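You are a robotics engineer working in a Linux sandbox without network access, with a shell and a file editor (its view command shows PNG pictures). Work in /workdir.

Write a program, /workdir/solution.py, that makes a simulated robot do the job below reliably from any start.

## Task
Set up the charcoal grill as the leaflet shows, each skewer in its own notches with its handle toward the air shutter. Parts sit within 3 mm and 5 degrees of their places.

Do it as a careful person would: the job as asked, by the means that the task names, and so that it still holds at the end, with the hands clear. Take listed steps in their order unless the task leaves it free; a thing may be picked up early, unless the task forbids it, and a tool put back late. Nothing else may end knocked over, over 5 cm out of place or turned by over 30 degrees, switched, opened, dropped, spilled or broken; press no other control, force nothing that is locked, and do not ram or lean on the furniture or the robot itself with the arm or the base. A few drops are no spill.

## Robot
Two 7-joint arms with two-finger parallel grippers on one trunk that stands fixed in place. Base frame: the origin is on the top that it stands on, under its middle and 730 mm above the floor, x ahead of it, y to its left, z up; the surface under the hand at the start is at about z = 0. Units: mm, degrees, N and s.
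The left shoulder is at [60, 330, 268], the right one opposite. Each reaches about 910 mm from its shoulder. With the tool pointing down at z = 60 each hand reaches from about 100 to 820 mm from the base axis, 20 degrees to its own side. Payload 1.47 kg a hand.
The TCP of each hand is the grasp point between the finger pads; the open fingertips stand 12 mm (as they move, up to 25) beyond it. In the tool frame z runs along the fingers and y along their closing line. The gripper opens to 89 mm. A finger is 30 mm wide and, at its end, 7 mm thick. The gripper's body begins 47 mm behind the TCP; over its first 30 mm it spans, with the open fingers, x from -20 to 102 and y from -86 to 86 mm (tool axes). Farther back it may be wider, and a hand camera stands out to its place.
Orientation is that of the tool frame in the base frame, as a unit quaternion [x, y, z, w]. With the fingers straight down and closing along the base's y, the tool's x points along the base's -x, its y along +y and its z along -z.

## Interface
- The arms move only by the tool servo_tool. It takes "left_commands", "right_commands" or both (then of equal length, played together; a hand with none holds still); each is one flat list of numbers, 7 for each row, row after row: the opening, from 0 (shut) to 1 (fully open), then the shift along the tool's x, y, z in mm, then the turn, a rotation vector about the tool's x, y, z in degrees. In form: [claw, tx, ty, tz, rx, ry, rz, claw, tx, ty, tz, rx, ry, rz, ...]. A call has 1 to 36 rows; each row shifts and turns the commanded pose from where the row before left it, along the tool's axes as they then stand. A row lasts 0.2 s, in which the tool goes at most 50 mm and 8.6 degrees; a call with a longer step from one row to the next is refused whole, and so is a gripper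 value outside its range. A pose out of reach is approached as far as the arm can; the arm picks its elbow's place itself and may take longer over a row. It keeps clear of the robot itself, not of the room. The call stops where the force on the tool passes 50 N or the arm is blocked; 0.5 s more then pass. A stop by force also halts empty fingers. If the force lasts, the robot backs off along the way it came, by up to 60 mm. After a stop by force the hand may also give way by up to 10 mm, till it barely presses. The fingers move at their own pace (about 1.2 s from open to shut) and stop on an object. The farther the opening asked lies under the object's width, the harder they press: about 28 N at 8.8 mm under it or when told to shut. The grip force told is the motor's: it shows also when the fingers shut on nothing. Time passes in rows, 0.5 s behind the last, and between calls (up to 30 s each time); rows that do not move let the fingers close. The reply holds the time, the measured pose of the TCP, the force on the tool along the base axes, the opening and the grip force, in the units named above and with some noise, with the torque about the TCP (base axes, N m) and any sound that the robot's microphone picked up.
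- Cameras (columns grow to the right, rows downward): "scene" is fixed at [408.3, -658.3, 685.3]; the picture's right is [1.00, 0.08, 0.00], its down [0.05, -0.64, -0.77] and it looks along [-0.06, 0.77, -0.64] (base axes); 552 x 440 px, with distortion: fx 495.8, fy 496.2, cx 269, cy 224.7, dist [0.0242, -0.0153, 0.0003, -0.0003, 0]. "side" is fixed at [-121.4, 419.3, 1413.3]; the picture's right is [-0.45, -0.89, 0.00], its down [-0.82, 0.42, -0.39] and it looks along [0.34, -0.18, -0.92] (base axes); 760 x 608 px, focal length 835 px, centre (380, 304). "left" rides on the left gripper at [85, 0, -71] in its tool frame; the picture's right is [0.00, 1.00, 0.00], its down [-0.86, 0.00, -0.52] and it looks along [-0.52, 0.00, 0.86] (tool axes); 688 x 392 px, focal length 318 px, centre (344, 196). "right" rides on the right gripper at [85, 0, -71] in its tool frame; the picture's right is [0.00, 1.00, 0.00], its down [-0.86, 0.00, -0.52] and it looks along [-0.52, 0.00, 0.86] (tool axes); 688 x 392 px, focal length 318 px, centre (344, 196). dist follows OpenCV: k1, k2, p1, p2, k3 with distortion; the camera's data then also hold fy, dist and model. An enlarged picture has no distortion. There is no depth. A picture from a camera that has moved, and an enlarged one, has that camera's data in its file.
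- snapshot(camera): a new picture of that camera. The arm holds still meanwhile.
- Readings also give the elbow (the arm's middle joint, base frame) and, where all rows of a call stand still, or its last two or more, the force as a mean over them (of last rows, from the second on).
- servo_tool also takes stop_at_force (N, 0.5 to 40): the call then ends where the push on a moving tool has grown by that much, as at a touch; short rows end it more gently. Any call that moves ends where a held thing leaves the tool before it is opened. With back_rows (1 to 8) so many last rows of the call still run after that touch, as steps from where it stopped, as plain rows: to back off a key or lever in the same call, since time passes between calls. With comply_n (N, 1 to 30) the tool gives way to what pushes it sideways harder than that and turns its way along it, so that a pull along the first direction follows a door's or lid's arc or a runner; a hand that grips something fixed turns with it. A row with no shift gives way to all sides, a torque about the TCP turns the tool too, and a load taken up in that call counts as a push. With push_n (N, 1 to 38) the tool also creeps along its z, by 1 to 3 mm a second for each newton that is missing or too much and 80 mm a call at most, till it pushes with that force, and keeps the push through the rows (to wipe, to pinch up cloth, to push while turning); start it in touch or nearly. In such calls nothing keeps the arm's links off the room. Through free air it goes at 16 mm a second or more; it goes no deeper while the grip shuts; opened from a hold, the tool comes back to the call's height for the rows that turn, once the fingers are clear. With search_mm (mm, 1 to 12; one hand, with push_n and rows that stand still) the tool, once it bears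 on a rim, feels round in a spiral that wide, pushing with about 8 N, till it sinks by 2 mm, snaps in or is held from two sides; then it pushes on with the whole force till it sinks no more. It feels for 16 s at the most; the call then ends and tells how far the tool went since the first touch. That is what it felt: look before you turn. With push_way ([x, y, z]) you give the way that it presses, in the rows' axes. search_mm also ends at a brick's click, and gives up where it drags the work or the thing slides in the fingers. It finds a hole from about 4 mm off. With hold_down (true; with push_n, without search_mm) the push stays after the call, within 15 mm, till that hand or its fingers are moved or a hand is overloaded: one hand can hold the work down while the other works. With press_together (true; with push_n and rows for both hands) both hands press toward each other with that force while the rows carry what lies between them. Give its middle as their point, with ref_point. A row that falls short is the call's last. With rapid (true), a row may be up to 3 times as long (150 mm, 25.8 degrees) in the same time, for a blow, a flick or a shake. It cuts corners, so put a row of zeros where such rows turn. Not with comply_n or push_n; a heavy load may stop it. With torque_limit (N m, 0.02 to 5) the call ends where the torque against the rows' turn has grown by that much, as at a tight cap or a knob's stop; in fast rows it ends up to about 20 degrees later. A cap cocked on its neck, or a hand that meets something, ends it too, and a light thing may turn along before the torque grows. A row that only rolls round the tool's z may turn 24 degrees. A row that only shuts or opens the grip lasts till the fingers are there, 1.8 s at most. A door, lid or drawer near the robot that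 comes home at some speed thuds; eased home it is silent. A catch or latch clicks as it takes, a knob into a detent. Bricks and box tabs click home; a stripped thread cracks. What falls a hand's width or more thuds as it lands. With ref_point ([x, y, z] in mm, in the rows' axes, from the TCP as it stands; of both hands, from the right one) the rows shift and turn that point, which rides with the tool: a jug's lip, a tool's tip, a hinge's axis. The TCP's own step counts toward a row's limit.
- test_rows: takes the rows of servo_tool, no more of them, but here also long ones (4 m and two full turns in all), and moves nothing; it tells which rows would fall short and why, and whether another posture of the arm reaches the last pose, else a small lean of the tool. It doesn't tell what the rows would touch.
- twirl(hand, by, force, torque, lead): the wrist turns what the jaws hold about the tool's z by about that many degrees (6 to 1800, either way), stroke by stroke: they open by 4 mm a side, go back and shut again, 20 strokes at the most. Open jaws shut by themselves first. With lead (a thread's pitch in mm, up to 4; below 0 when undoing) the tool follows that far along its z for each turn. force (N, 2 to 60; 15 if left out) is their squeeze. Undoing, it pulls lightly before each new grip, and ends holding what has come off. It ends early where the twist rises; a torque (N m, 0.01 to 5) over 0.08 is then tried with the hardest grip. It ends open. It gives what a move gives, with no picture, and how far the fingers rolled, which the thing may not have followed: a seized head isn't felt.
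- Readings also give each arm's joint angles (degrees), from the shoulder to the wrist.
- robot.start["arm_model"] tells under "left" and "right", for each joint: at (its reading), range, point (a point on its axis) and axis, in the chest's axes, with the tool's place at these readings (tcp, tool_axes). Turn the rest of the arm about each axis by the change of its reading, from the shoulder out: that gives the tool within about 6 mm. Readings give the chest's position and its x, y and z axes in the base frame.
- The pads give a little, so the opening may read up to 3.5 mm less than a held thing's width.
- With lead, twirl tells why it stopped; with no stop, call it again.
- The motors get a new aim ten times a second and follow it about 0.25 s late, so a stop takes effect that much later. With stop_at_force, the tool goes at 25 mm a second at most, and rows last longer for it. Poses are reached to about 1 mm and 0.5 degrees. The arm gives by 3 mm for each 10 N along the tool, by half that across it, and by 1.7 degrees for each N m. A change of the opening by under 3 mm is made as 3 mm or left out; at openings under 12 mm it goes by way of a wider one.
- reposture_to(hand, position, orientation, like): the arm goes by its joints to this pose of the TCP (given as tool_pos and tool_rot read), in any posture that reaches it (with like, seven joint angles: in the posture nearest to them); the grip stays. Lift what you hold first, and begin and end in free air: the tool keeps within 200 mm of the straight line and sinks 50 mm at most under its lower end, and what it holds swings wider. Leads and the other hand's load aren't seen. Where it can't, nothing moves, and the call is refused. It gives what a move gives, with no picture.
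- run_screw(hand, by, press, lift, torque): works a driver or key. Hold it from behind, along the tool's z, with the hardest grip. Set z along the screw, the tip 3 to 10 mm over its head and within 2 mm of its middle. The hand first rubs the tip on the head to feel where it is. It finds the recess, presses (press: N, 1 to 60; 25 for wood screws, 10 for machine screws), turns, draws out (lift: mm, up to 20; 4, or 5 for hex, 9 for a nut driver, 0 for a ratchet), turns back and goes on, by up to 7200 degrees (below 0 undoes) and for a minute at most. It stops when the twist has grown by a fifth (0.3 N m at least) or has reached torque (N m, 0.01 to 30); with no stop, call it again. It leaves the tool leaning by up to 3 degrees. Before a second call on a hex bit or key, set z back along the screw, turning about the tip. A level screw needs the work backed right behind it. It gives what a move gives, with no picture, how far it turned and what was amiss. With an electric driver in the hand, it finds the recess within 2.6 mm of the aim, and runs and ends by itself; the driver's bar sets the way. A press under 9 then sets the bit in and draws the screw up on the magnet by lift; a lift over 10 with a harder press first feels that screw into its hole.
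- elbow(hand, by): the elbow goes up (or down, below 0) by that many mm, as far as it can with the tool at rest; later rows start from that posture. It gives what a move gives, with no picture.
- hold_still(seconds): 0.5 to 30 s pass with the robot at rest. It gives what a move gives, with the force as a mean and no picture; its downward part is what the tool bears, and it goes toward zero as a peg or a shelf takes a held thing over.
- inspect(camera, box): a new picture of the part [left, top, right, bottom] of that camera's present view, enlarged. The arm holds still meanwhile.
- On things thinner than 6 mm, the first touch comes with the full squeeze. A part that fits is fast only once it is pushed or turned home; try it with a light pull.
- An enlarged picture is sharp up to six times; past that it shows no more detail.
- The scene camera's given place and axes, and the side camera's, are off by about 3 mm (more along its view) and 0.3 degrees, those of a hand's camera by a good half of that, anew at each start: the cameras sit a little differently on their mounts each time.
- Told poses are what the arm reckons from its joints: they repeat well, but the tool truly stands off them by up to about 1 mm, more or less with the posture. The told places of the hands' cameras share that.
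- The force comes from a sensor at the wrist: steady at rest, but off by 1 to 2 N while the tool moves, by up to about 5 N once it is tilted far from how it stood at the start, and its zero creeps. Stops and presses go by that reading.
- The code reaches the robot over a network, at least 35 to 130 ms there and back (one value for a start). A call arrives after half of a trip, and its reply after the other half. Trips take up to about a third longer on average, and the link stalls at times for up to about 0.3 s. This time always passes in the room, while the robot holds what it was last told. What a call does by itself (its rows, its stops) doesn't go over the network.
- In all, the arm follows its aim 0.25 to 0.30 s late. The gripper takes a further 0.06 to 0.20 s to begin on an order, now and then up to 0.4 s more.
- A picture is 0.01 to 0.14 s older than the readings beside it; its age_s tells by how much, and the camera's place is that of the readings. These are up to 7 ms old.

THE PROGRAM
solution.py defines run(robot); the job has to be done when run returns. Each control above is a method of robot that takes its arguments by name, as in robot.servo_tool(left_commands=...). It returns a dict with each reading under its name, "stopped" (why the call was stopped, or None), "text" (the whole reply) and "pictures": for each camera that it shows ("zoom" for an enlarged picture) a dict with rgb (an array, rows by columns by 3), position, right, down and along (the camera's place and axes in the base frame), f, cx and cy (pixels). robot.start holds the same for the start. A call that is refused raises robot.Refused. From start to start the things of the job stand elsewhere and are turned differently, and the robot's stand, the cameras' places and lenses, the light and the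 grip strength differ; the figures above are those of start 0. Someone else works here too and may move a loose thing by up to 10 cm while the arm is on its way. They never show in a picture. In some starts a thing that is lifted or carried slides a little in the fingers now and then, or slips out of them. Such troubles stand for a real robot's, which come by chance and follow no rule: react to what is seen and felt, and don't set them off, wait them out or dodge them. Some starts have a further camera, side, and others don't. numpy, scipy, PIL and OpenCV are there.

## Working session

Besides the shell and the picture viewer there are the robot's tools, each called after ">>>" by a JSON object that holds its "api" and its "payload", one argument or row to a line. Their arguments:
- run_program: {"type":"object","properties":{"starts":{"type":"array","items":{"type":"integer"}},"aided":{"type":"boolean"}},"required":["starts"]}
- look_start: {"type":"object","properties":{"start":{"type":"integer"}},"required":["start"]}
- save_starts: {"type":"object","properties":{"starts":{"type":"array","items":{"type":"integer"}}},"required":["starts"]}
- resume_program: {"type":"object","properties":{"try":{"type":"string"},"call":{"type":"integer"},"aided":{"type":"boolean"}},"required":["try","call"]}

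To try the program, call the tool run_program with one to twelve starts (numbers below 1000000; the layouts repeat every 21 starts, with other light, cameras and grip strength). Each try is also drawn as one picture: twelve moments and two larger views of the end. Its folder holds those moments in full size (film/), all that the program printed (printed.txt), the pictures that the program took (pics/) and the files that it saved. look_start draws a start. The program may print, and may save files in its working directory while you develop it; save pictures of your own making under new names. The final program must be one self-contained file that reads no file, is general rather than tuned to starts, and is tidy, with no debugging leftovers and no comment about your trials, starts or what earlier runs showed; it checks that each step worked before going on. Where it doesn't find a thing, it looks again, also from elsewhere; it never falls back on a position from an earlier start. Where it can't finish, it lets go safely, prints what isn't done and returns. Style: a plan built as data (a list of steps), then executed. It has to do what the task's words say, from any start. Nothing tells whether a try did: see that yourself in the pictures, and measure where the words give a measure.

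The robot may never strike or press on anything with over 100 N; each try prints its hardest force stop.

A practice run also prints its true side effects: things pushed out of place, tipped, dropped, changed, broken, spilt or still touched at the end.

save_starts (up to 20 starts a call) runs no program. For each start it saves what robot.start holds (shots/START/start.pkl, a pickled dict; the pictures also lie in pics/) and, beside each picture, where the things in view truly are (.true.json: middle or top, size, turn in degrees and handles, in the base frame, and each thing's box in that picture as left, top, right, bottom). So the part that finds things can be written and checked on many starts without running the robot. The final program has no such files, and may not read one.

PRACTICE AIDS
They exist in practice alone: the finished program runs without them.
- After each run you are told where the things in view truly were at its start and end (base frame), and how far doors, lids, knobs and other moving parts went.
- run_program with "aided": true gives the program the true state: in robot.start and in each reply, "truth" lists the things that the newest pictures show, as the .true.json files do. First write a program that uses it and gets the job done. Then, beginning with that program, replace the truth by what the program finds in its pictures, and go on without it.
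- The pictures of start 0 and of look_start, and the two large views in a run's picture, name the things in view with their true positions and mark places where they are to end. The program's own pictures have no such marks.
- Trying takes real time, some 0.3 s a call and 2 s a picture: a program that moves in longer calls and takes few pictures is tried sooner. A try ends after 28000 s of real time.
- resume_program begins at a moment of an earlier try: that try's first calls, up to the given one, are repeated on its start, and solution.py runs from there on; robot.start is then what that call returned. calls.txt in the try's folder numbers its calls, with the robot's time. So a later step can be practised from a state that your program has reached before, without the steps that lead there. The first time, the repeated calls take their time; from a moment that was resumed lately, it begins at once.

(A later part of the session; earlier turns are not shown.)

```bash
cd /workdir; cat src/d_vision.py src/d_search.py
```

```text
# ---------------------------------------------------------------- pictures

class Picture:
    """A hand camera's picture, with the tool's pose and what of the gripper is in the way."""

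    def __init__(self, shot, tool, opening, mount):
        rgb = shot['rgb'].astype(np.float32)
        self.tool, self.mount = tool, mount
        self.fingers = finger_boxes(opening) + [0, 0, 0, 2, 2, 2, 0]
        self.f, self.centre = shot['f'], np.array([shot['cx'], shot['cy']]) - 0.5
        self.size = np.array(rgb.shape[1::-1])
        tone = cv2.GaussianBlur(np.sqrt(255 * rgb), (0, 0), 0.7)
        self.tone = 2 * tone - tone.mean(-1, keepdims=True)
        logs = np.log(cv2.GaussianBlur(rgb, (0, 0), 0.7) + 4)
        self.colour = np.dstack([logs.mean(-1), logs[..., 0] - logs[..., 1], logs[..., 1] - logs[..., 2]])

    def balance(self, table):
        """Makes the colours relative to the table's, whose brightness follows the camera's exposure."""
        self.colour -= table
        some = self.colour[::4, ::4].reshape(-1, 3)
        some = some[(np.abs(some) < [0.6, 0.035, 0.035]).all(1), 0]
        self.colour[..., 0] -= np.percentile(np.r_[some, np.zeros(500)], 60)

    @property
    def pose(self):
        return self.tool @ self.mount

    def pixels(self, points):
        """Where points of the base frame fall in the picture, and how far ahead of the camera they are."""
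        local = apply(inv(self.pose), points)
        depth = np.maximum(local[..., 2], 1)
        return local[..., :2] / depth[..., None] * self.f + self.centre, depth

    def on_level(self, pixels, z):
        """The x and y at which the sight lines through the pixels reach a height."""
        rays = np.c_[(pixels - self.centre) / self.f, np.ones(len(pixels))] @ self.pose[:3, :3].T
        return self.pose[:2, 3] + rays[:, :2] * (z - self.pose[2, 3]) / np.minimum(rays[:, 2:], -0.01)

    @cached_property
    def edge_pixels(self):
        """The pixels on edges, with the edges' directions and strengths."""
        dx, dy = (cv2.Sobel(self.tone, -1, *order) / 4 for order in ((1, 0), (0, 1)))
        xx, yy, xy = ((a * b).sum(-1) for a, b in ((dx, dx), (dy, dy), (dx, dy)))
        slope, turn = np.sqrt(xx + yy), np.arctan2(2 * xy, xx - yy) / 2
        pixels, normals = np.dstack(np.meshgrid(*map(np.arange, self.size))), np.dstack([np.cos(turn), np.sin(turn)])
        crest = (slope > 8) & (slope >= sample(slope, pixels + normals)) & (slope > sample(slope, pixels - normals))
        return pixels[crest], normals[crest][:, ::-1] * [1, -1], (slope[crest] - 5) / (slope[crest] + 15)

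    def overlooks(self, point):
        """Whether a point is in the picture, near and seen steeply enough for judging what is there."""
        sight = self.pose[:3, 3] - point
        return self.sees(point[None])[0] and norm(sight) < 650 and sight[2] > 0.7 * norm(sight)

    def sees(self, points, screens=()):
        """Which of the points are in the picture, hidden neither by the fingers nor by the screens (poses and boxes)."""
        pixels, depth = self.pixels(points)
        seen = (depth > 25) & (pixels > 3).all(1) & (pixels < self.size - 4).all(1)
        for T, boxes in [(self.tool, self.fingers), *screens]:
            back = inv(T)
            seen[seen] = ~hidden_by(boxes, apply(back, points[seen]), apply(back, self.pose[:3, 3]))
        return seen


def sample(image, pixels):
    pixels = pixels.astype(np.float32)
    return cv2.remap(image, pixels[..., 0], pixels[..., 1], cv2.INTER_LINEAR, borderMode=cv2.BORDER_REPLICATE)


class Traces:
    """What a picture shows across each visible edge sample of a shape, up to reach mm to either side."""

    def __init__(self, picture, shape, T, screens, reach, most=2000, across=None):
        eye = picture.pose[:3, 3]
        points, sides, shows = shape.outline(apply(inv(T), eye))
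        points, sides, along = apply(T, points), sides @ T[:3, :3].T, shape.edges[:, 3:6] @ T[:3, :3].T
        shows &= np.abs((unit(points - eye) * along).sum(1)) < 0.97
        if across is not None:
            shows &= np.abs(along @ across) < 0.8
        shows[shows] = picture.sees(points[shows], screens)
        self.index = np.flatnonzero(shows)[::1 + shows.sum() // most]
        self.points, self.sides = points[self.index], sides[self.index]
        self.slack = 0.05 * shape.edges[self.index, 12]         # rounded outlines are less exact
        if len(self.index) == 0:
            return
        pixels = picture.pixels(self.points)[0]
        tangents = unit(picture.pixels(self.points + 0.1 * along[self.index])[0] - pixels)
        normals = tangents[:, ::-1] * [1, -1]
        gain = ((picture.pixels(self.points + 0.1 * self.sides)[0] - pixels) * normals).sum(1) * 10
        normals *= np.sign(gain)[:, None]
        self.pixels, self.normals, self.step = pixels, normals, 0.5 / np.abs(gain)      # mm per half pixel
        self.half = int(reach / np.median(self.step)) + 4
        steps = np.arange(-self.half - 3, self.half + 4) / 2
        lines = pixels[:, None] + steps[:, None] * normals[:, None]
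        back, middle, ahead = (sample(picture.tone, lines + shift * tangents[:, None]) for shift in (-1.5, 0, 1.5))
        tone, drift = (back + middle + ahead) / 3, (ahead - back) / 3
        slope, slant = norm(tone[:, 4:] - tone[:, :-4], axis=-1), norm(drift[:, 4:] + drift[:, 2:-2] + drift[:, :-4], axis=-1)
        before, here, after = slope[:, :-2], slope[:, 1:-1], slope[:, 2:]
        inside = likeness(sample(picture.colour, lines[:, :-6]), shape.colours[self.index, None])
        square = np.sqrt(np.maximum(here ** 2 - 0.8 * slant[:, 1:-1] ** 2, 0))      # an edge that runs another way does not count
        strength = np.maximum(square - 3, 0) / (here + 10) * (0.3 + 0.7 * inside)
        self.peaks = np.where((here >= before) & (here > after), strength, 0)
        fine = (before - after) / (2 * np.minimum(before - 2 * here + after, -1e-6))
        self.offsets = (np.arange(-self.half, self.half + 1) + np.clip(fine, -0.5, 0.5)) * self.step[:, None]

    def rates(self, about):
        """How far each sample moves outward, in mm, for each mm and degree that the shape moves in the frame about."""
        sides = self.sides @ about[:3, :3]
        return np.c_[sides, np.radians(np.cross(apply(inv(about), self.points), sides))]

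    def support(self, shifts, tolerance):
        """For each column of shifts (mm), the sum of the edge strengths found that near to the samples."""
        ramp = np.arange(self.peaks.shape[1]) * (self.step / (tolerance + 3 * self.step))[:, None]
        field = np.maximum(np.maximum.accumulate(self.peaks + ramp, 1) - ramp,
                           np.maximum.accumulate((self.peaks - ramp)[:, ::-1], 1)[:, ::-1] + ramp)
        columns = np.clip(shifts / self.step[:, None] + (self.half + 0.5), 0, 2 * self.half).astype(int)
        return np.take_along_axis(field, columns, 1).sum(0)

    def nearest(self, tolerance):
        """For each sample, how far out the best edge near it lies, how strong that is, and its weight in a fit."""
        width = (tolerance + self.slack + 2 * self.step)[:, None]
        votes = self.peaks / (1 + (self.offsets / width) ** 2) ** 2
        rows, best = np.arange(len(votes)), votes.argmax(1)
        return self.offsets[rows, best], votes[rows, best], votes[rows, best] / (1 + (4 * self.step) ** 2)


def fit(shape, T, pictures, spread, screens=(), about=None):
    """Moves a shape from T onto its edges in the pictures. spread holds the likely error in the frame about.

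    Returns the pose, the strength of its edges all round (0 to 1) and how many edge samples were in view."""
    about = pose(T[:3, 3]) if about is None else about
    spread, moved, random = np.array(spread, float), np.zeros(6), np.random.default_rng(0)
    levers = np.median(norm(np.cross(apply(inv(about) @ T, shape.edges[:, :3])[:, None], np.eye(3)), axis=-1), 0)
    doubt = max(*spread[:3], *np.radians(spread[3:]) * levers)

    def placed():
        return about @ nudge(moved) @ inv(about) @ T

    def traces(reach, most):
        found = [Traces(p, shape, placed(), screens, reach, most) for p in pictures]
        return [t for t in found if len(t.index)]

    for scale in (1.0, 0.3) if doubt > 2.5 else (1.0,):
        found = traces(3 * doubt * scale, 60 + 400 // len(pictures))
        count, best = sum(len(t.index) for t in found), np.zeros(6)
        for share in (scale, scale / 2, scale / 4) if count else ():
            tries = best + np.vstack([np.zeros(6), random.normal(size=(700, 6)) * spread * share])
            score = sum(t.support(t.rates(about) @ tries.T, doubt * share) for t in found) / count
            best = tries[np.argmax(score - 0.003 * (((moved + tries) / spread) ** 2).sum(1))]
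        moved += best
    for tolerance in (1.0, 0.6, 0.4, 0.4):
        found = traces(2.0, 2000)
        if not found:
            return T, 0.0, 0
        rates = np.vstack([t.rates(about) for t in found])
        errors, votes, weights = np.hstack([t.nearest(tolerance) for t in found])
        normal = rates.T @ (weights[:, None] * rates) + np.diag(spread ** -2)
        moved += np.linalg.solve(normal, rates.T @ (weights * errors) - moved / spread ** 2)
    sectors = shape.sectors[np.concatenate([t.index for t in found])]
    counts = np.bincount(sectors)
    strengths = np.bincount(sectors, votes) / np.maximum(counts, 1)
    return placed(), math.exp(np.average(np.log(strengths + 0.02), weights=counts / (counts + 8))), len(votes)


def slid(shape, T, pictures, screens, reach):
    """Slides a shape lengthwise, by up to reach mm, to where the edges across it fit best."""
    way = T[:3, np.ptp(shape.points, axis=0).argmax()]
    shifts = np.arange(-reach, reach + 0.1, 0.5)
    found = [Traces(p, shape, T, screens, reach, across=way) for p in pictures]
    score = sum(t.support(np.outer(t.sides @ way, shifts), 0.7) for t in found if len(t.index)) + 1e-3
    return pose(way * shifts[np.argmax(score * (1 - 0.1 * np.abs(shifts) / reach))]) @ T


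def colour_match(shape, T, pictures, screens):
    """How well the shape's faces have their colours in the pictures (0 to 1), and the most of them that one shows.

    Those that look up count most, as the others lie in shade or mirror the table."""
    points, weights = apply(T, shape.faces), 0.2 + shape.facing(apply(inv(T), T[:3, 3] + 2000 * Z))
    total, weight, most = 0, 0.2, 0
    for picture in pictures:
        facing = shape.facing(apply(inv(T), picture.pose[:3, 3]))
        seen = np.flatnonzero(facing)[picture.sees(points[facing], screens)]
        if len(seen):
            colours = sample(picture.colour, picture.pixels(points[seen])[0][None])[0]
            total, weight = total + weights[seen] @ likeness(colours, shape.face_colours[seen]), weight + weights[seen].sum()
            most = max(most, len(seen) / facing.sum())
    return total / weight, most




class Chart:
    """What some pictures show of a region besides the known things, as maps from above at any height."""

    CELL, WAYS = 4, 12

    def __init__(self, pictures, low, high, known=()):
        self.pictures, self.known, self.low = pictures, known, np.array(low, float)
        xs, ys = (np.arange(a, b, self.CELL) for a, b in zip(low, high))
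        self.grid = np.stack(np.meshgrid(xs, ys, [0.0], indexing='ij'), -1)[:, :, 0]
        self.seen, self.maps = {}, {}

    def weights(self, z):
        """How much each picture counts in each cell at this height."""
        if z not in self.seen:
            coarse = self.grid[1::3, 1::3] + z * Z
            screens = solids(thing for thing in self.known if thing.kind.tall)
            self.seen[z] = [p.sees(coarse.reshape(-1, 3), screens).reshape(coarse.shape[:2]) for p in self.pictures]
        seen = np.array([cv2.resize(np.float32(s), self.grid.shape[1::-1]) for s in self.seen[z]])
        return zip(self.pictures, seen / (seen.sum(0) + 0.4))

    @cached_property
    def strange_edges(self):
        """For each picture, the edge pixels that belong to none of the known things."""
        strange = {}
        for picture in self.pictures:
            mask = np.zeros(picture.size, np.uint8)
            for thing in self.known:
                points, _, shows = thing.kind.shape.outline(apply(inv(thing.pose), picture.pose[:3, 3]))
                points = apply(thing.pose, points[shows])
                mask[tuple(np.rint(picture.pixels(points[picture.sees(points)])[0]).astype(int).T)] = 1
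            free = cv2.dilate(mask, None)[tuple(picture.edge_pixels[0].T)] == 0
            strange[picture] = [values[free] for values in picture.edge_pixels]
        return strange

    def edges(self, z):
        """For each direction, the map of the edges that run that way."""
        if z not in self.maps:
            total = 0
            for picture, weight in self.weights(z):
                pixels, tangents, strengths = self.strange_edges[picture]
                points = picture.on_level(pixels, z)
                ways = picture.on_level(pixels + tangents, z) - points
                ways = np.rint(np.arctan2(ways[:, 1], ways[:, 0]) / np.pi * self.WAYS).astype(int) % self.WAYS
                cells = np.rint((points - self.low) / self.CELL).astype(int)
                inside = (cells >= 0).all(1) & (cells < weight.shape).all(1)
                layer = np.zeros((*weight.shape, self.WAYS), np.float32)
                np.maximum.at(layer, (*cells[inside].T, ways[inside]), strengths[inside])
                layer = np.maximum(layer, 0.7 * np.maximum(np.roll(layer, 1, 2), np.roll(layer, -1, 2)))
                total = total + weight[..., None] * np.maximum(layer, 0.7 * cv2.dilate(layer, None))
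            self.maps[z] = np.moveaxis(total - 0.5 * cv2.blur(total, (9, 9)), 2, 0).copy()
        return self.maps[z]

    def colour(self, z, index):
        """The map of a colour of the palette."""
        if (z, index) not in self.maps:
            points = self.grid + z * Z
            self.maps[z, index] = sum(weight * likeness(sample(p.colour, p.pixels(points)[0]), index) for p, weight in self.weights(z))
        return self.maps[z, index]

    def way(self, heading):
        return round(heading / 180 * self.WAYS) % self.WAYS

    def total(self, marks, yaw):
        """With a thing's origin in each cell and at this yaw, the mean of the maps under its marks."""
        rows, columns = self.grid.shape[:2]
        total, turn = np.zeros((rows, columns), np.float32), pose(z=yaw)[:2, :2] / self.CELL
        for point, way, colour in marks:
            i, j = np.rint(turn @ point[:2]).astype(int)
            z = 6 * round(point[2] / 6)
            if abs(i) < rows and abs(j) < columns:
                layer = self.colour(z, colour) if way is None else self.edges(z)[self.way(way + yaw)]
                total[max(-i, 0):rows + min(-i, 0), max(-j, 0):columns + min(-j, 0)] += (
                    layer[max(i, 0):rows + min(i, 0), max(j, 0):columns + min(j, 0)])
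        return total / max(len(marks), 1)

    def gaps(self, z, obstacles):
        """How far each cell at this height is from the obstacles."""
        coarse = self.grid[1::3, 1::3] + z * Z
        gaps = clearance(obstacles, coarse.reshape(-1, 1, 3), enough=100.0).reshape(coarse.shape[:2])
        return cv2.resize(gaps, self.grid.shape[1::-1])

    def scores(self, marks, yaw):
        """With a thing's origin in each cell and at this yaw, how well its edges and colours show."""
        edges, faces, beside = (self.total(some, yaw) for some in marks)
        return edges * np.sqrt(cv2.dilate(np.maximum(faces - 0.5 * beside, 0), None) + 0.02)

    def ground(self, i, j, yaw):
        return pose(self.grid[i, j], z=yaw)

    def candidates(self, kind, rest, allowed=True):
        """The best few ground poses in the allowed cells for a thing lying as rest, each with its score."""
        marks = top_view(kind.shape, rest)
        size = max(norm(point[:2]) for point, *_ in marks[0])
        period = 180 if len(kind.twins) > 1 and np.allclose(rest[:3, :3], np.eye(3)) else 360
        peaks, found = [], []
        for yaw in np.linspace(0, period, int(period * np.clip(size / 400, 1 / 6, 1 / 2.5)), endpoint=False):
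            score = self.scores(marks, yaw) * allowed
            for _ in range(4):
                i, j = np.unravel_index(score.argmax(), score.shape)
                peaks.append((score[i, j], self.ground(i, j, yaw), yaw))
                score[max(i - 5, 0):i + 6, max(j - 5, 0):j + 6] = -1
        for score, T, yaw in sorted(peaks, key=lambda peak: -peak[0]):
            if len(found) < 8 and all(norm((T - U)[:3, 3]) > 22 or 30 < (yaw - turn) % period < period - 30 for _, U, turn in found):
                found.append((score, T, yaw))
        return [(score, T) for score, T, _ in found if score > 0]


class Heap(Chart):
    """A chart for a thing that has fallen onto the known things, and lies as it would settle on them."""

    def __init__(self, pictures, low, high, known, kind):
        super().__init__(pictures, low, high, known)
        self.margin = int(kind.radius / self.CELL) + 2
        heights = np.zeros(np.add(self.grid.shape[:2], 2 * self.margin), np.int16)
        for thing in known:
            points = apply(thing.pose, surface_points(thing.kind.shape.boxes, self.CELL))
            cells = np.rint((points[:, :2] - self.low) / self.CELL).astype(int) + self.margin
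            inside = (cells >= 0).all(1) & (cells < heights.shape).all(1)
            np.maximum.at(heights, tuple(cells[inside].T), points[inside, 2].astype(np.int16))
        self.heights, self.stacks = heights, {}
        self.under = self.cells = self.planes = None    # the thing's underside; where it is off the table, and its slopes and height there

    def stack(self, way, colour):
        """The maps of a colour, or of the edges that run one way, at all heights."""
        if (way, colour) not in self.stacks:
            self.stacks[way, colour] = np.array([self.colour(z, colour) if way is None else self.edges(z)[way] for z in range(0, 180, 6)])
        return self.stacks[way, colour]

    def total(self, marks, yaw):
        total, turn = np.zeros(self.grid.shape[:2], np.float32), pose(z=yaw)[:2, :2] / self.CELL
        found, planes = np.zeros(len(self.cells[0]), np.float32), self.planes[self.cells]
        for point, way, colour in marks:
            stack = self.stack(None if way is None else self.way(way + yaw), colour)
            levels = np.rint((planes @ [*point[:2], 1] + point[2]) / 6).astype(int)
            cells = np.add(self.cells, np.rint(turn @ point[:2]).astype(int)[:, None])
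            found += stack.take(np.ravel_multi_index((levels, *cells), stack.shape, 'clip'))
        total[self.cells] = found / max(len(marks), 1)
        return total

    def scores(self, marks, yaw):
        rows, columns = self.grid.shape[:2]
        corners = np.rint(self.under[:, :2] @ pose(z=-yaw)[:2, :2] / self.CELL).astype(int) + self.margin
        below = np.array([self.heights[i:i + rows, j:j + columns] for i, j in corners])
        self.cells = np.nonzero((below.max(0) > 5) & (below.max(0) < 150))
        below = below[(slice(None), *self.cells)]
        slopes = np.array(list(itertools.product(*[np.arange(-int(reach / 15), int(reach / 15) + 1) * 8 / reach
                                                   for reach in np.abs(self.under[:, :2]).max(0)])))
        lifts = np.array([(below - (self.under @ [*slope, 1]).astype(np.int16)[:, None]).max(0) for slope in slopes])
        best = (lifts + 10 * norm(slopes, axis=1)[:, None]).argmin(0)
        self.planes = np.zeros((rows, columns, 3))
        self.planes[self.cells] = np.c_[slopes[best], lifts[best, np.arange(len(best))]]
        return super().scores(marks, yaw)

    def ground(self, i, j, yaw):
        along, across, lift = self.planes[i, j]
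        return pose(self.grid[i, j] + lift * Z, math.degrees(math.atan(across)), -math.degrees(math.atan(along)), yaw)

    def candidates(self, kind, rest, allowed=True):
        points = apply(rest, surface_points(kind.shape.boxes, 3))
        points = points[np.argsort(points[:, 2])]
        spacing = math.sqrt(np.ptp(points[:, :2], axis=0).prod() / 70)
        self.under = points[np.unique(points[:, :2] // spacing, axis=0, return_index=True)[1]]
        return super().candidates(kind, rest, allowed)


def top_view(shape, T):
    """What to look for from above, as (point, heading, colour): the edges, the faces, and spots just beside the shape."""
    def some(rows, count):
        return np.random.default_rng(0).permutation(np.flatnonzero(rows))[:count]

    eye = apply(inv(T), T[:3, 3] + 2000 * Z)
    points, sides, shows = shape.outline(eye)
    points, sides, ways = apply(T, points), sides @ T[:3, :3].T, shape.edges[:, 3:6] @ T[:3, :3].T
    shows &= np.abs(ways[:, 2]) < 0.6
    beside = points + 7 * sides
    outside = shows & ~hidden_by(shape.boxes, apply(inv(T), beside - 300 * Z), eye, 3)
    colour = np.bincount(shape.face_colours).argmax()
    return ([(points[i], heading(ways[i]), None) for i in some(shows, 50)],
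            [(apply(T, shape.faces[i]), None, shape.face_colours[i]) for i in some(shape.facing(eye), 25)],
            [(beside[i], None, colour) for i in some(outside, 15)])


def has_room(kind, T, others):
    """Whether a thing can lie like that: on something, not inside anything, and not in the place of one of its kind."""
    points = apply(T, kind.shape.faces)[None]
    gap, middle = clearance([TABLE, *solids(others)], points)[0], points.mean(1, keepdims=True)
    alike = solids(thing for thing in others if thing.kind is kind)
    return -4 < gap < 13 and clearance(alike, middle)[0] > 5 and clearance(alike, points)[0] > -2


def measure(shape, T, pictures, spread, others, about=None):
    """Fits a thing's shape to the pictures. Returns its pose, how sure that is and how much of it shows (both 0 to 1)."""
    T, strength, count = fit(shape, T, pictures, spread, solids(others), about)
    tint, share = colour_match(shape, T, pictures, solids(others))
    if DEBUG: DEBUG.append((strength, count, tint, share, T))  #D
    return T, strength * count / (count + 15) * math.sqrt(tint), share


def wobble(kind, rest, fallen):
    """How far a thing that lies about as rest may be tilted about x and y, degrees. A round one is never taken to roll."""
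    loose = np.degrees(3 / np.abs(apply(rest, kind.shape.points)[:, 1::-1]).max(0))
    return np.where(fallen & (np.array(kind.wobble) > 0.05), np.maximum(loose, kind.wobble), kind.wobble)


def find(kind, pictures, low, high, others, supports=(), fallen=False):
    """The poses in a region in which a thing fits the pictures, with their sureness; the best first.

    It lies on the table or on a support; if it has fallen, on any side and on anything."""
    flat, perched = [], []
    for level in {0}.union(*(thing.kind.levels for thing in supports)):
        under = [thing for thing in supports if level in thing.kind.levels]
        chart = Chart(pictures, low, high, [thing for thing in others if thing not in under])
        allowed = (chart.gaps(level + 3, solids(chart.known)) > 0) & (chart.gaps(level, solids(under) or [TABLE]) < 40)
        flat += [(score, raised(ground, level), rest) for rest in kind.rests + kind.spills * fallen if allowed.any()
                 for score, ground in chart.candidates(kind, raised(rest, level), allowed)]
    if fallen:
        heap = Heap(pictures, low, high, others, kind)
        perched = [(score, ground, rest) for rest in kind.sides for score, ground in heap.candidates(kind, rest)]

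    def measured(ground, rest):
        spread = (2.5, 2.5, 2.5 if kind.grasps else 0.5, *wobble(kind, rest, fallen), 1.5)
        T, sureness, _ = measure(kind.shape, ground @ rest, pictures, spread, others, ground @ pose(rest[2, 3] * Z))
        return sureness, T @ inv(rest), rest

    def best(options, count):
        return sorted((o for o in options if has_room(kind, o[1] @ o[2], others)), key=lambda option: -option[0])[:count]

    options = best(flat, 8) + sorted(perched, key=lambda option: -option[0])[:8]
    found = [measured(ground, rest) for score, ground, rest in options if score > 0.55 * max(option[0] for option in options)]
    for _, ground, rest in best(found, 2 + 2 * fallen):
        found.append(measured(slid(kind.shape, ground @ rest, pictures, solids(others), 35) @ inv(rest), rest))
    for _, ground, rest in best(found, 1) if len(kind.twins) == 1 else ():
        found.append(measured(ground @ HALF_TURN, rest))
    return [(ground @ rest, sureness) for sureness, ground, rest in best(found, len(found))]


def table_colour(pictures):
    grid = np.stack(np.meshgrid(np.arange(100, 700, 10), np.arange(-400, 520, 10), [0]), -1).reshape(-1, 3)
    return np.median(np.vstack([sample(p.colour, p.pixels(grid[p.sees(grid)])[0][None])[0]
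                                for p in pictures]), 0)


def table_ends(pictures):
    """The y of the table's right and left end; it is 1.3 m long."""
    chart = Chart(pictures, (150, -1000), (700, 1100))
    ys = chart.grid[0, :, 1]
    shown = sum(weight for _, weight in chart.weights(0)).sum(0)
    covered = np.cumsum(np.clip(chart.colour(0, 0).sum(0) - 0.2 * shown - 1, -10, 10))
    lengths = ys - ys[:, None]
    gains = np.where((lengths > 0) & (lengths < 1320), covered - covered[:, None], -np.inf)
    return ys[list(np.unravel_index(gains.argmax(), gains.shape))]


def camera_mount(pictures):
    """Where a camera sits on its tool, from the open fingers in its pictures."""
    start, views = pose(-CAMERA[:3, 3]), [copy.copy(picture) for picture in pictures]
    for picture in views:
        picture.tool, picture.fingers = start, picture.fingers[:0]
    return inv(fit(finger_shape(), start, views, (1.3, 1.3, 1.3, 0.15, 0.15, 0.15), about=AS_IS)[0]) @ start @ CAMERA
```

```bash
cd /workdir; cat src/f_body.py src/g_scene.py
```

```text
# ---------------------------------------------------------------- moving

# The arms travel above the low air, where a thing may have been moved to, and until the leaflet is found, above the far air.
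LOW_AIR = (AS_IS, np.array([box((130, 760), 900, (0, 135))]))
FAR_AIR = (AS_IS, np.array([box((480, 760), 900, (0, 280))]))
LIGHT = 0.6         # N; the least squeeze that holds anything


def surroundings(right, left):
    """The walls and the next table's things, for a table with its ends at these y."""
    return [(AS_IS, np.array([b])) for b in (box((760, 1000), 2000, (0, 1500)), box(1000, (left + 225, 2000), (0, 1500)),
                                             box((20, 1000), (right - 250, -2000), (0, 370)))]


class Trouble(Exception):
    """A try at a step went wrong; the step can be tried again."""
    tries = 1       # how many tries it uses up


class Lost(Trouble):
    tries = 4


class Hand:
    """One arm with its gripper and its camera."""

    def __init__(self, name, start):
        self.name, self.side = name, 1 if name == 'left' else -1
        self.arm = Arm(start['arm_model'][name], np.array(start['chest position']))
        self.mount, self.table_colour = CAMERA, None
        self.asked = FULL_OPENING
        self.load = self.grasp = self.grip = None       # the thing held, by which grasp, and its pose in the tool frame
        self.read(start)

    def read(self, reply):
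        self.tool = frame(reply[self.name + '_tool_pos'], *Rotation.from_quat(reply[self.name + '_tool_rot']).as_matrix().T)
        self.joints = np.array(reply[self.name + '_joint angles'])
        self.opening, self.squeeze = reply[self.name + '_grip_width'], reply[self.name + '_grip_force']
        self.force, self.moment = np.array(reply[self.name + '_ft_force']), np.array(reply[self.name + '_moment'])
        if self.load:
            self.load.pose = self.tool @ self.grip

    def pinches(self, grasp, squeeze):
        return grasp.width / 2 < self.opening < grasp.width + 3 and squeeze > LIGHT


class Body:
    """Moves the two arms clear of each other, the room and the things."""

    def __init__(self, robot):
        self.robot = robot
        self.hands = [Hand(name, robot.start) for name in ('left', 'right')]
        self.things = []
        self.walls = surroundings(-410, 490)
        self.keep_off = [LOW_AIR, FAR_AIR]

    def other(self, hand):
        return next(other for other in self.hands if other is not hand)

    def holder(self, thing):
        return next((hand for hand in self.hands if hand.load is thing), None)

    def send(self, control, **arguments):
        """Calls a control of the robot and takes in its readings. Returns why it was stopped, or None."""
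        reply = getattr(self.robot, control)(**arguments)
        for hand in self.hands:
            hand.read(reply)
        trace(self, control, arguments, reply)  #D
        return reply['stopped']

    def call(self, control, **arguments):
        """As send, and makes sure that no load has been lost."""
        stopped = self.send(control, **arguments)
        for hand in self.hands:
            doubtful = hand.load and (not hand.pinches(hand.grasp, hand.squeeze) or 'left the tool' in (stopped or ''))
            if doubtful and not hand.pinches(hand.grasp, 1.4 * self.mean_squeeze(hand)):
                thing, hand.load = hand.load, None
                thing.pose, thing.fallen = pose(thing.middle * [1, 1, 0]) @ thing.kind.rests[0], True
                raise Trouble(f'the {thing.name} slipped out of the fingers')
        return stopped

    def mean_squeeze(self, hand):
        readings = []
        while len(readings) < 2 or len(readings) < 5 and max(readings) < 5:
            self.send('hold_still', seconds=0.5)
            readings.append(hand.squeeze)
        note('squeeze', readings, hand.opening)  #D
        return np.mean(readings)

    def gaps(self, hand, joints, opening, other_joints=None, ignoring=(), avoiding=()):
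        """For each posture, how far the gripper with its load and the arm are from the things, and both from the other arm."""
        other = self.other(hand)
        obstacles = [TABLE, TRUNK, other.arm.column, *self.walls, *avoiding,
                     *solids(thing for thing in self.things if thing is not hand.load and thing not in ignoring)]
        points, radii = hand_points(round(opening))
        if hand.load and hand.load not in ignoring:
            carried = apply(hand.grip, hand.load.kind.shape.points)
            points, radii = np.vstack([points, carried]), np.r_[radii, np.zeros(len(carried))]
        tools, balls, sizes = hand.arm.link_spheres(joints)
        other_tool, other_balls, _ = other.arm.link_spheres(other.joints if other_joints is None else other_joints)
        obstacles.append((other_tool[0], np.array([box((-60, 110), 88, (-150, 25))])))
        points = apply(tools, points)
        return np.array([clearance(obstacles + [hand.arm.column], points, radii), clearance(obstacles, balls, sizes),
                         np.minimum(ball_gaps(points[:, ::5], 10, other_balls[0], sizes), ball_gaps(balls, sizes, other_balls[0], sizes))])

    def room(self, hand, joints):
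        """For each posture on a journey, the least distance from everything."""
        return self.gaps(hand, joints, hand.opening, avoiding=self.keep_off).min(0)

    def route(self, hand, goal):
        """The postures of the shortest free way that is found to the goal posture, or None."""
        @lru_cache(None)
        def free(a, b):
            steps = np.linspace(a, b, int(np.abs(np.subtract(b, a)).max() / 3) + 2)
            gaps = self.room(hand, steps)
            ramp = np.arange(len(steps)) * 2
            return (gaps >= np.minimum(np.minimum(gaps[0] + ramp, gaps[-1] + ramp[::-1]) - 2.5, 18)).all()

        def higher(joints):
            tool = hand.arm.forward(joints)[0][0]
            postures, strains = hand.arm.solve([raised(tool, by) for by in (70, 150, 250)], joints)
            folded = [np.r_[joints[0], lean, 0, bend, 0, 180 - lean - bend, joints[6]] for lean, bend in FOLDED]
            return [tuple(q) for q in (joints, *postures[strains < np.inf], *folded)]

        if self.gaps(hand, goal, hand.opening).min() < -3:
            return None
        if free(tuple(hand.joints), tuple(goal)):
            return [goal]
        starts, ends = higher(hand.joints), higher(goal)
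        ways = [(starts[0], a, b, ends[0]) for a in starts for b in ends]
        ways += [(starts[0], tuple(np.add(a, b) / 2), ends[0]) for a, b in zip(starts[:0:-1], ends[:0:-1])]
        ways += [(starts[0], (*a[:6], b[6]), ends[0]) for a, b in ((starts[0], ends[0]), (ends[0], starts[0]))]
        for way in sorted(ways, key=lambda way: norm(np.diff(way, axis=0) * EFFORT, axis=1).sum()):
            if all(self.room(hand, q)[0] > 18 for q in way[1:-1] if q not in (way[0], way[-1])) and all(map(free, way, way[1:])):
                return [np.array(b) for a, b in zip(way, way[1:]) if a != b]
        return None

    def travel(self, hand, goal, joints=None):
        """Takes the tool to a pose by way of free air, in the given posture or the usual one."""
        if joints is None:
            joints, strain = (values[0] for values in hand.arm.solve(goal))
            if strain == np.inf:
                raise Trouble(f'the {hand.name} arm does not reach there')
        way = self.route(hand, joints)
        if way is None:
            raise Trouble(f'the {hand.name} arm has no free way')
        stations = []
        for a, b in zip([hand.joints, *way], way):
            stations += list(np.linspace(a, b, int(np.abs((b - a) * EFFORT).max() / 60) + 2)[1:])
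        for station in stations:
            T = goal if station is stations[-1] else hand.arm.forward(station)[0][0]
            try:
                stopped = self.call('reposture_to', hand=hand.name, position=T[:3, 3].tolist(), like=station.tolist(),
                                    orientation=Rotation.from_matrix(T[:3, :3]).as_quat().tolist())
            except self.robot.Refused as e:
                note('refused', e)  #D
                stopped = self.follow(hand, [*hand.arm.forward(np.linspace(hand.joints, station, 8)[1:-1])[0], T])
            if stopped:
                raise Trouble(f'the {hand.name} arm was stopped on its way: {stopped}')

    def follow(self, hand, poses, step=20.0, **options):
        """Moves the tool along straight lines through the poses, step mm a row. Returns why it was stopped, or None."""
        rows = []
        before = hand.tool  #D
        for A, B in zip([hand.tool, *poses], poses):
            whole = offset(A, B)
            count = max(1, math.ceil(max(norm(whole[:3]) / step, norm(whole[3:]) / 6)))
            between = [A @ nudge(whole * i / count) for i in range(count + 1)]
            rows += [[hand.asked / FULL_OPENING, *offset(a, b)] for a, b in zip(between, between[1:])]
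        for first in range(0, len(rows), 36):
            stopped = self.call('servo_tool', **{hand.name + '_commands': np.ravel(rows[first:first + 36]).tolist()}, **options)
            landed(hand, before, poses[-1], stopped, options)  #D
            if stopped:
                return stopped
        return None

    def move(self, hand, goal, step=20.0, **options):
        """Moves the tool straight through what should be free air."""
        stopped = self.follow(hand, [goal], step, **options)
        if stopped:
            raise Trouble(f'the {hand.name} arm was stopped: {stopped}')
        error = offset(hand.tool, goal)
        if norm(error[:3]) > 4 or norm(error[3:]) > 3:
            raise Trouble(f'the {hand.name} arm falls short')

    def adjust(self, hand, goal):
        """Takes out what is left of the arm's own error."""
        for _ in range(4):
            error = offset(hand.tool, goal)
            if norm(error[:3]) > 0.7 or norm(error[3:]) > 0.3:
                self.move(hand, goal)

    def feel_down(self, hand):
        """Presses the load lightly down and feels round until it sinks in."""
        self.call('servo_tool', **{hand.name + '_commands': [hand.asked / FULL_OPENING, 0, 0, 0, 0, 0, 0] * 3},
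                  push_n=4, search_mm=3, push_way=(-hand.tool[2, :3]).tolist())

    def set_fingers(self, hand, opening):
        hand.asked = opening
        self.call('servo_tool', **{hand.name + '_commands': [opening / FULL_OPENING, 0, 0, 0, 0, 0, 0]})

    def parking(self, hand):
        """The posture in which an arm is out of the other one's way and sight."""
        postures = np.array([(hand.arm.sense * hand.side * turn, lean, 0, bend, 0, 180 - lean - bend, hand.joints[6])
                             for turn, lean, bend in PARKED])
        room = clearance(self.walls, apply(hand.arm.forward(postures)[0], hand_points(FULL_OPENING)[0]))
        return postures[np.argmax(np.minimum(room, 30))]

    def park(self, hand):
        joints = self.parking(hand)
        if np.abs(joints - hand.joints).max() > 10:
            self.travel(hand, hand.arm.forward(joints)[0][0], joints)

    def reach(self, hand, goals, costs):
        """Takes the tool to the one of the goals that costs least, with the way there. Tells whether it could."""
        joints, strains = hand.arm.solve(goals)
        totals = costs + strains + norm((joints - hand.joints) * EFFORT, axis=1) / 80
        for i in np.argsort(totals)[:25]:
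            if totals[i] < np.inf and self.room(hand, joints[i])[0] > 18 and self.route(hand, joints[i]):
                self.travel(hand, goals[i], joints[i])
                return True
        return False


# ---------------------------------------------------------------- keeping track of the things

SURE = 0.14         # a fit with less sureness than this is not trusted
FAINT = 0.07        # with less than this, a thing is not where it was expected
STATIONS = ((420, -60, 180), (420, 240, 180), (400, 530, 180), (240, 560, 0), (250, 130, 0))    # x, y to the own side, heading


class Eyes:
    """Finds the things with the hand cameras and keeps their poses up to date."""

    def __init__(self, body):
        self.body, self.things = body, body.things
        self.low = self.high = None     # the corners of the table
        self.random = np.random.default_rng(0)

    def others(self, thing):
        return [other for other in self.things if other.pose is not thing.pose]

    def picture(self, hand):
        self.body.call('hold_still', seconds=0.7)
        picture = Picture(self.body.robot.snapshot(camera=hand.name)['pictures'][hand.name], hand.tool, hand.opening, hand.mount)
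        if hand.table_colour is not None:
            picture.balance(hand.table_colour)
        keep(self, hand, picture)  #D
        return picture

    def overview(self, hand):
        """Pictures of the hand's side of the table from high above. The first ones also calibrate its camera."""
        self.body.park(self.body.other(hand))
        pictures = []
        for x, y, toward in STATIONS:
            spot = np.array([x, y * hand.side, 0.0])
            goals = [view(spot + z * Z + out * X, spot, toward + turn) for z in (520, 470) for out in (0, 70) for turn in (0, 30, -30)]
            if self.body.reach(hand, goals, np.arange(len(goals)) / 2):
                pictures.append(self.picture(hand))
        if hand.table_colour is None:
            hand.table_colour = table_colour(pictures)
            for picture in pictures:
                picture.balance(hand.table_colour)
            hand.mount = camera_mount(pictures)
            for picture in pictures:
                picture.mount = hand.mount
        return pictures

    def survey(self, wanted):
        """Finds all the things, given as (name, kind, the kind of thing that it may lie on)."""
        pictures = [picture for hand in self.body.hands for picture in self.overview(hand)]
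        right, left = table_ends(pictures)
        self.low, self.high = np.array([20, right + 10]), np.array([705, left - 10])
        self.body.walls = surroundings(right, left)
        unsure = []
        for name, kind, support in wanted:
            found = find(kind, pictures, self.low, self.high, self.things, [thing for thing in self.things if thing.kind is support])
            T, sureness = found[0] if found else (pose((400, 0, -100)), 0)
            self.things.append(Thing(name, kind, T))
            unsure += self.things[-1:] * (sureness < SURE)
            report(self.things[-1], sureness)  #D
        for thing in unsure:
            with suppress(Trouble):
                self.locate(thing)
        self.body.keep_off = [LOW_AIR]

    def look(self, hand, point, distance, besides=()):
        """Two pictures of a point, from directions unlike each other and those of the pictures besides."""
        self.body.park(self.body.other(hand))
        towards = np.repeat(range(0, 360, 30), 2)
        ways = np.array([(pose(z=toward) @ pose(y=-lean))[:3, 2] for toward, lean in zip(towards, itertools.cycle((15, 35)))])
        goals = [view(point + distance * way, point + 0.12 * distance * pose(z=toward)[:3, 0], toward) for way, toward in zip(ways, towards)]
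        tall = [thing for thing in self.things if thing.kind.tall and norm(thing.middle - point) > 60]
        around = point + 50 * np.array([X, -X, Y, -Y, Z / 5])
        hidden = np.array([sum(hidden_by(boxes, apply(inv(T), around), apply(inv(T), point + distance * way)).sum()
                               for T, boxes in solids(tall)) for way in ways], float)
        pictures = []
        for _ in range(2):
            alike = sum(np.maximum(ways @ unit(picture.pose[:3, 3] - point) - 0.75, 0) for picture in [*besides, *pictures])
            if self.body.reach(hand, goals, hidden + 40 * alike + self.random.uniform(0, 1.5, len(goals))):
                pictures.append(self.picture(hand))
        return pictures

    def shift(self, thing, T):
        """Gives a thing its new pose; what lies in the grill goes with the grill."""
        for other in self.others(thing):
            if thing.kind is GRILL and other.seated:
                other.pose = T @ inv(thing.pose) @ other.pose
        thing.pose = T

    def check(self, thing, pictures, doubt=2.0):
        """Fits a thing about where it is thought to be. Returns its pose, the sureness and how much of it shows."""
        kind = thing.kind
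        rest = min(kind.rests + kind.spills, key=lambda rest: norm(rest[2, :3] - thing.pose[2, :3]))
        spread = (doubt, doubt, doubt / 2 if kind.grasps else 0.6, *wobble(kind, rest, thing.fallen and len(pictures) > 1), doubt / 2)
        return measure(kind.shape, thing.pose, pictures, spread, self.others(thing), thing.pose @ inv(rest) @ pose(rest[2, 3] * Z))

    def sightings(self, thing, pictures, within):
        """Where the pictures may show a thing, up to so far from where it was, with the sureness; the best first."""
        others, reach = self.others(thing), within + thing.kind.radius
        low, high = np.maximum(thing.middle[:2] - reach, self.low), np.minimum(thing.middle[:2] + reach, self.high)
        options = [self.check(thing, pictures)[:2]]
        if (high - low > 20).all():
            options += find(thing.kind, pictures, low, high, others, others if thing.kind.grasps else (), thing.fallen)
        return sorted(options, key=lambda option: -option[1])

    def seek(self, thing, pictures, within, least=SURE):
        """Where the pictures show a thing best, and how surely. If that is sure enough, the thing is given this pose."""
        T, sureness = self.sightings(thing, pictures, within)[0] if pictures else (thing.pose, 0)
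        if sureness > least:
            self.shift(thing, T)
        report(replace(thing, pose=T), sureness)  #D
        return T, sureness

    def review(self, pictures):
        """Checks the things that the pictures show well, and finds again those that have been moved."""
        for thing in self.things:
            near = [picture for picture in pictures if picture.overlooks(thing.middle)]
            if near and not thing.seated and not self.body.holder(thing):
                T, sureness, share = self.check(thing, near)
                if share > 0.6 and sureness > SURE:
                    self.shift(thing, T)
                elif share > 0.6 and sureness < 1.3 * FAINT:
                    self.seek(thing, near, 110, max(SURE, 2 * sureness))

    def nearest_hand(self, point):
        free = [hand for hand in self.body.hands if not hand.load]
        return min(free, key=lambda hand: abs(norm(point[:2] - hand.arm.shoulder[:2]) - 380))

    def locate(self, thing):
        """Looks at a thing from near by; where it is gone, from higher up, and then at every likely spot of the table."""
        last, glimpses = thing.pose, []

        def shows(distance, within):
            pictures = self.look(self.nearest_hand(thing.middle), thing.middle, distance)
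            T, sureness = self.seek(thing, pictures, within)
            glimpses.extend([(sureness, T)] * (distance < 300))
            if sureness > SURE:
                self.review(pictures)
            return sureness > SURE

        if shows(290, 40):
            return
        thing.fallen = bool(thing.kind.grasps)
        if shows(400, 150) and shows(290, 20):
            return
        pictures = [picture for hand in self.body.hands if not hand.load for picture in self.overview(hand)]
        self.review(pictures)
        tried = []
        for T, _ in self.sightings(thing, pictures, 2000):
            if len(tried) < 4 and all(norm(T[:3, 3] - point) > 50 for point in tried):
                tried.append(T[:3, 3])
                self.shift(thing, T)
                if shows(290, 40):
                    return
        sureness, T = max(glimpses, key=lambda glimpse: glimpse[0])
        self.shift(thing, T if sureness > 1.3 * FAINT else last)
        if sureness <= 1.3 * FAINT:
            raise Lost(f'the {thing.name} is not to be seen')
```

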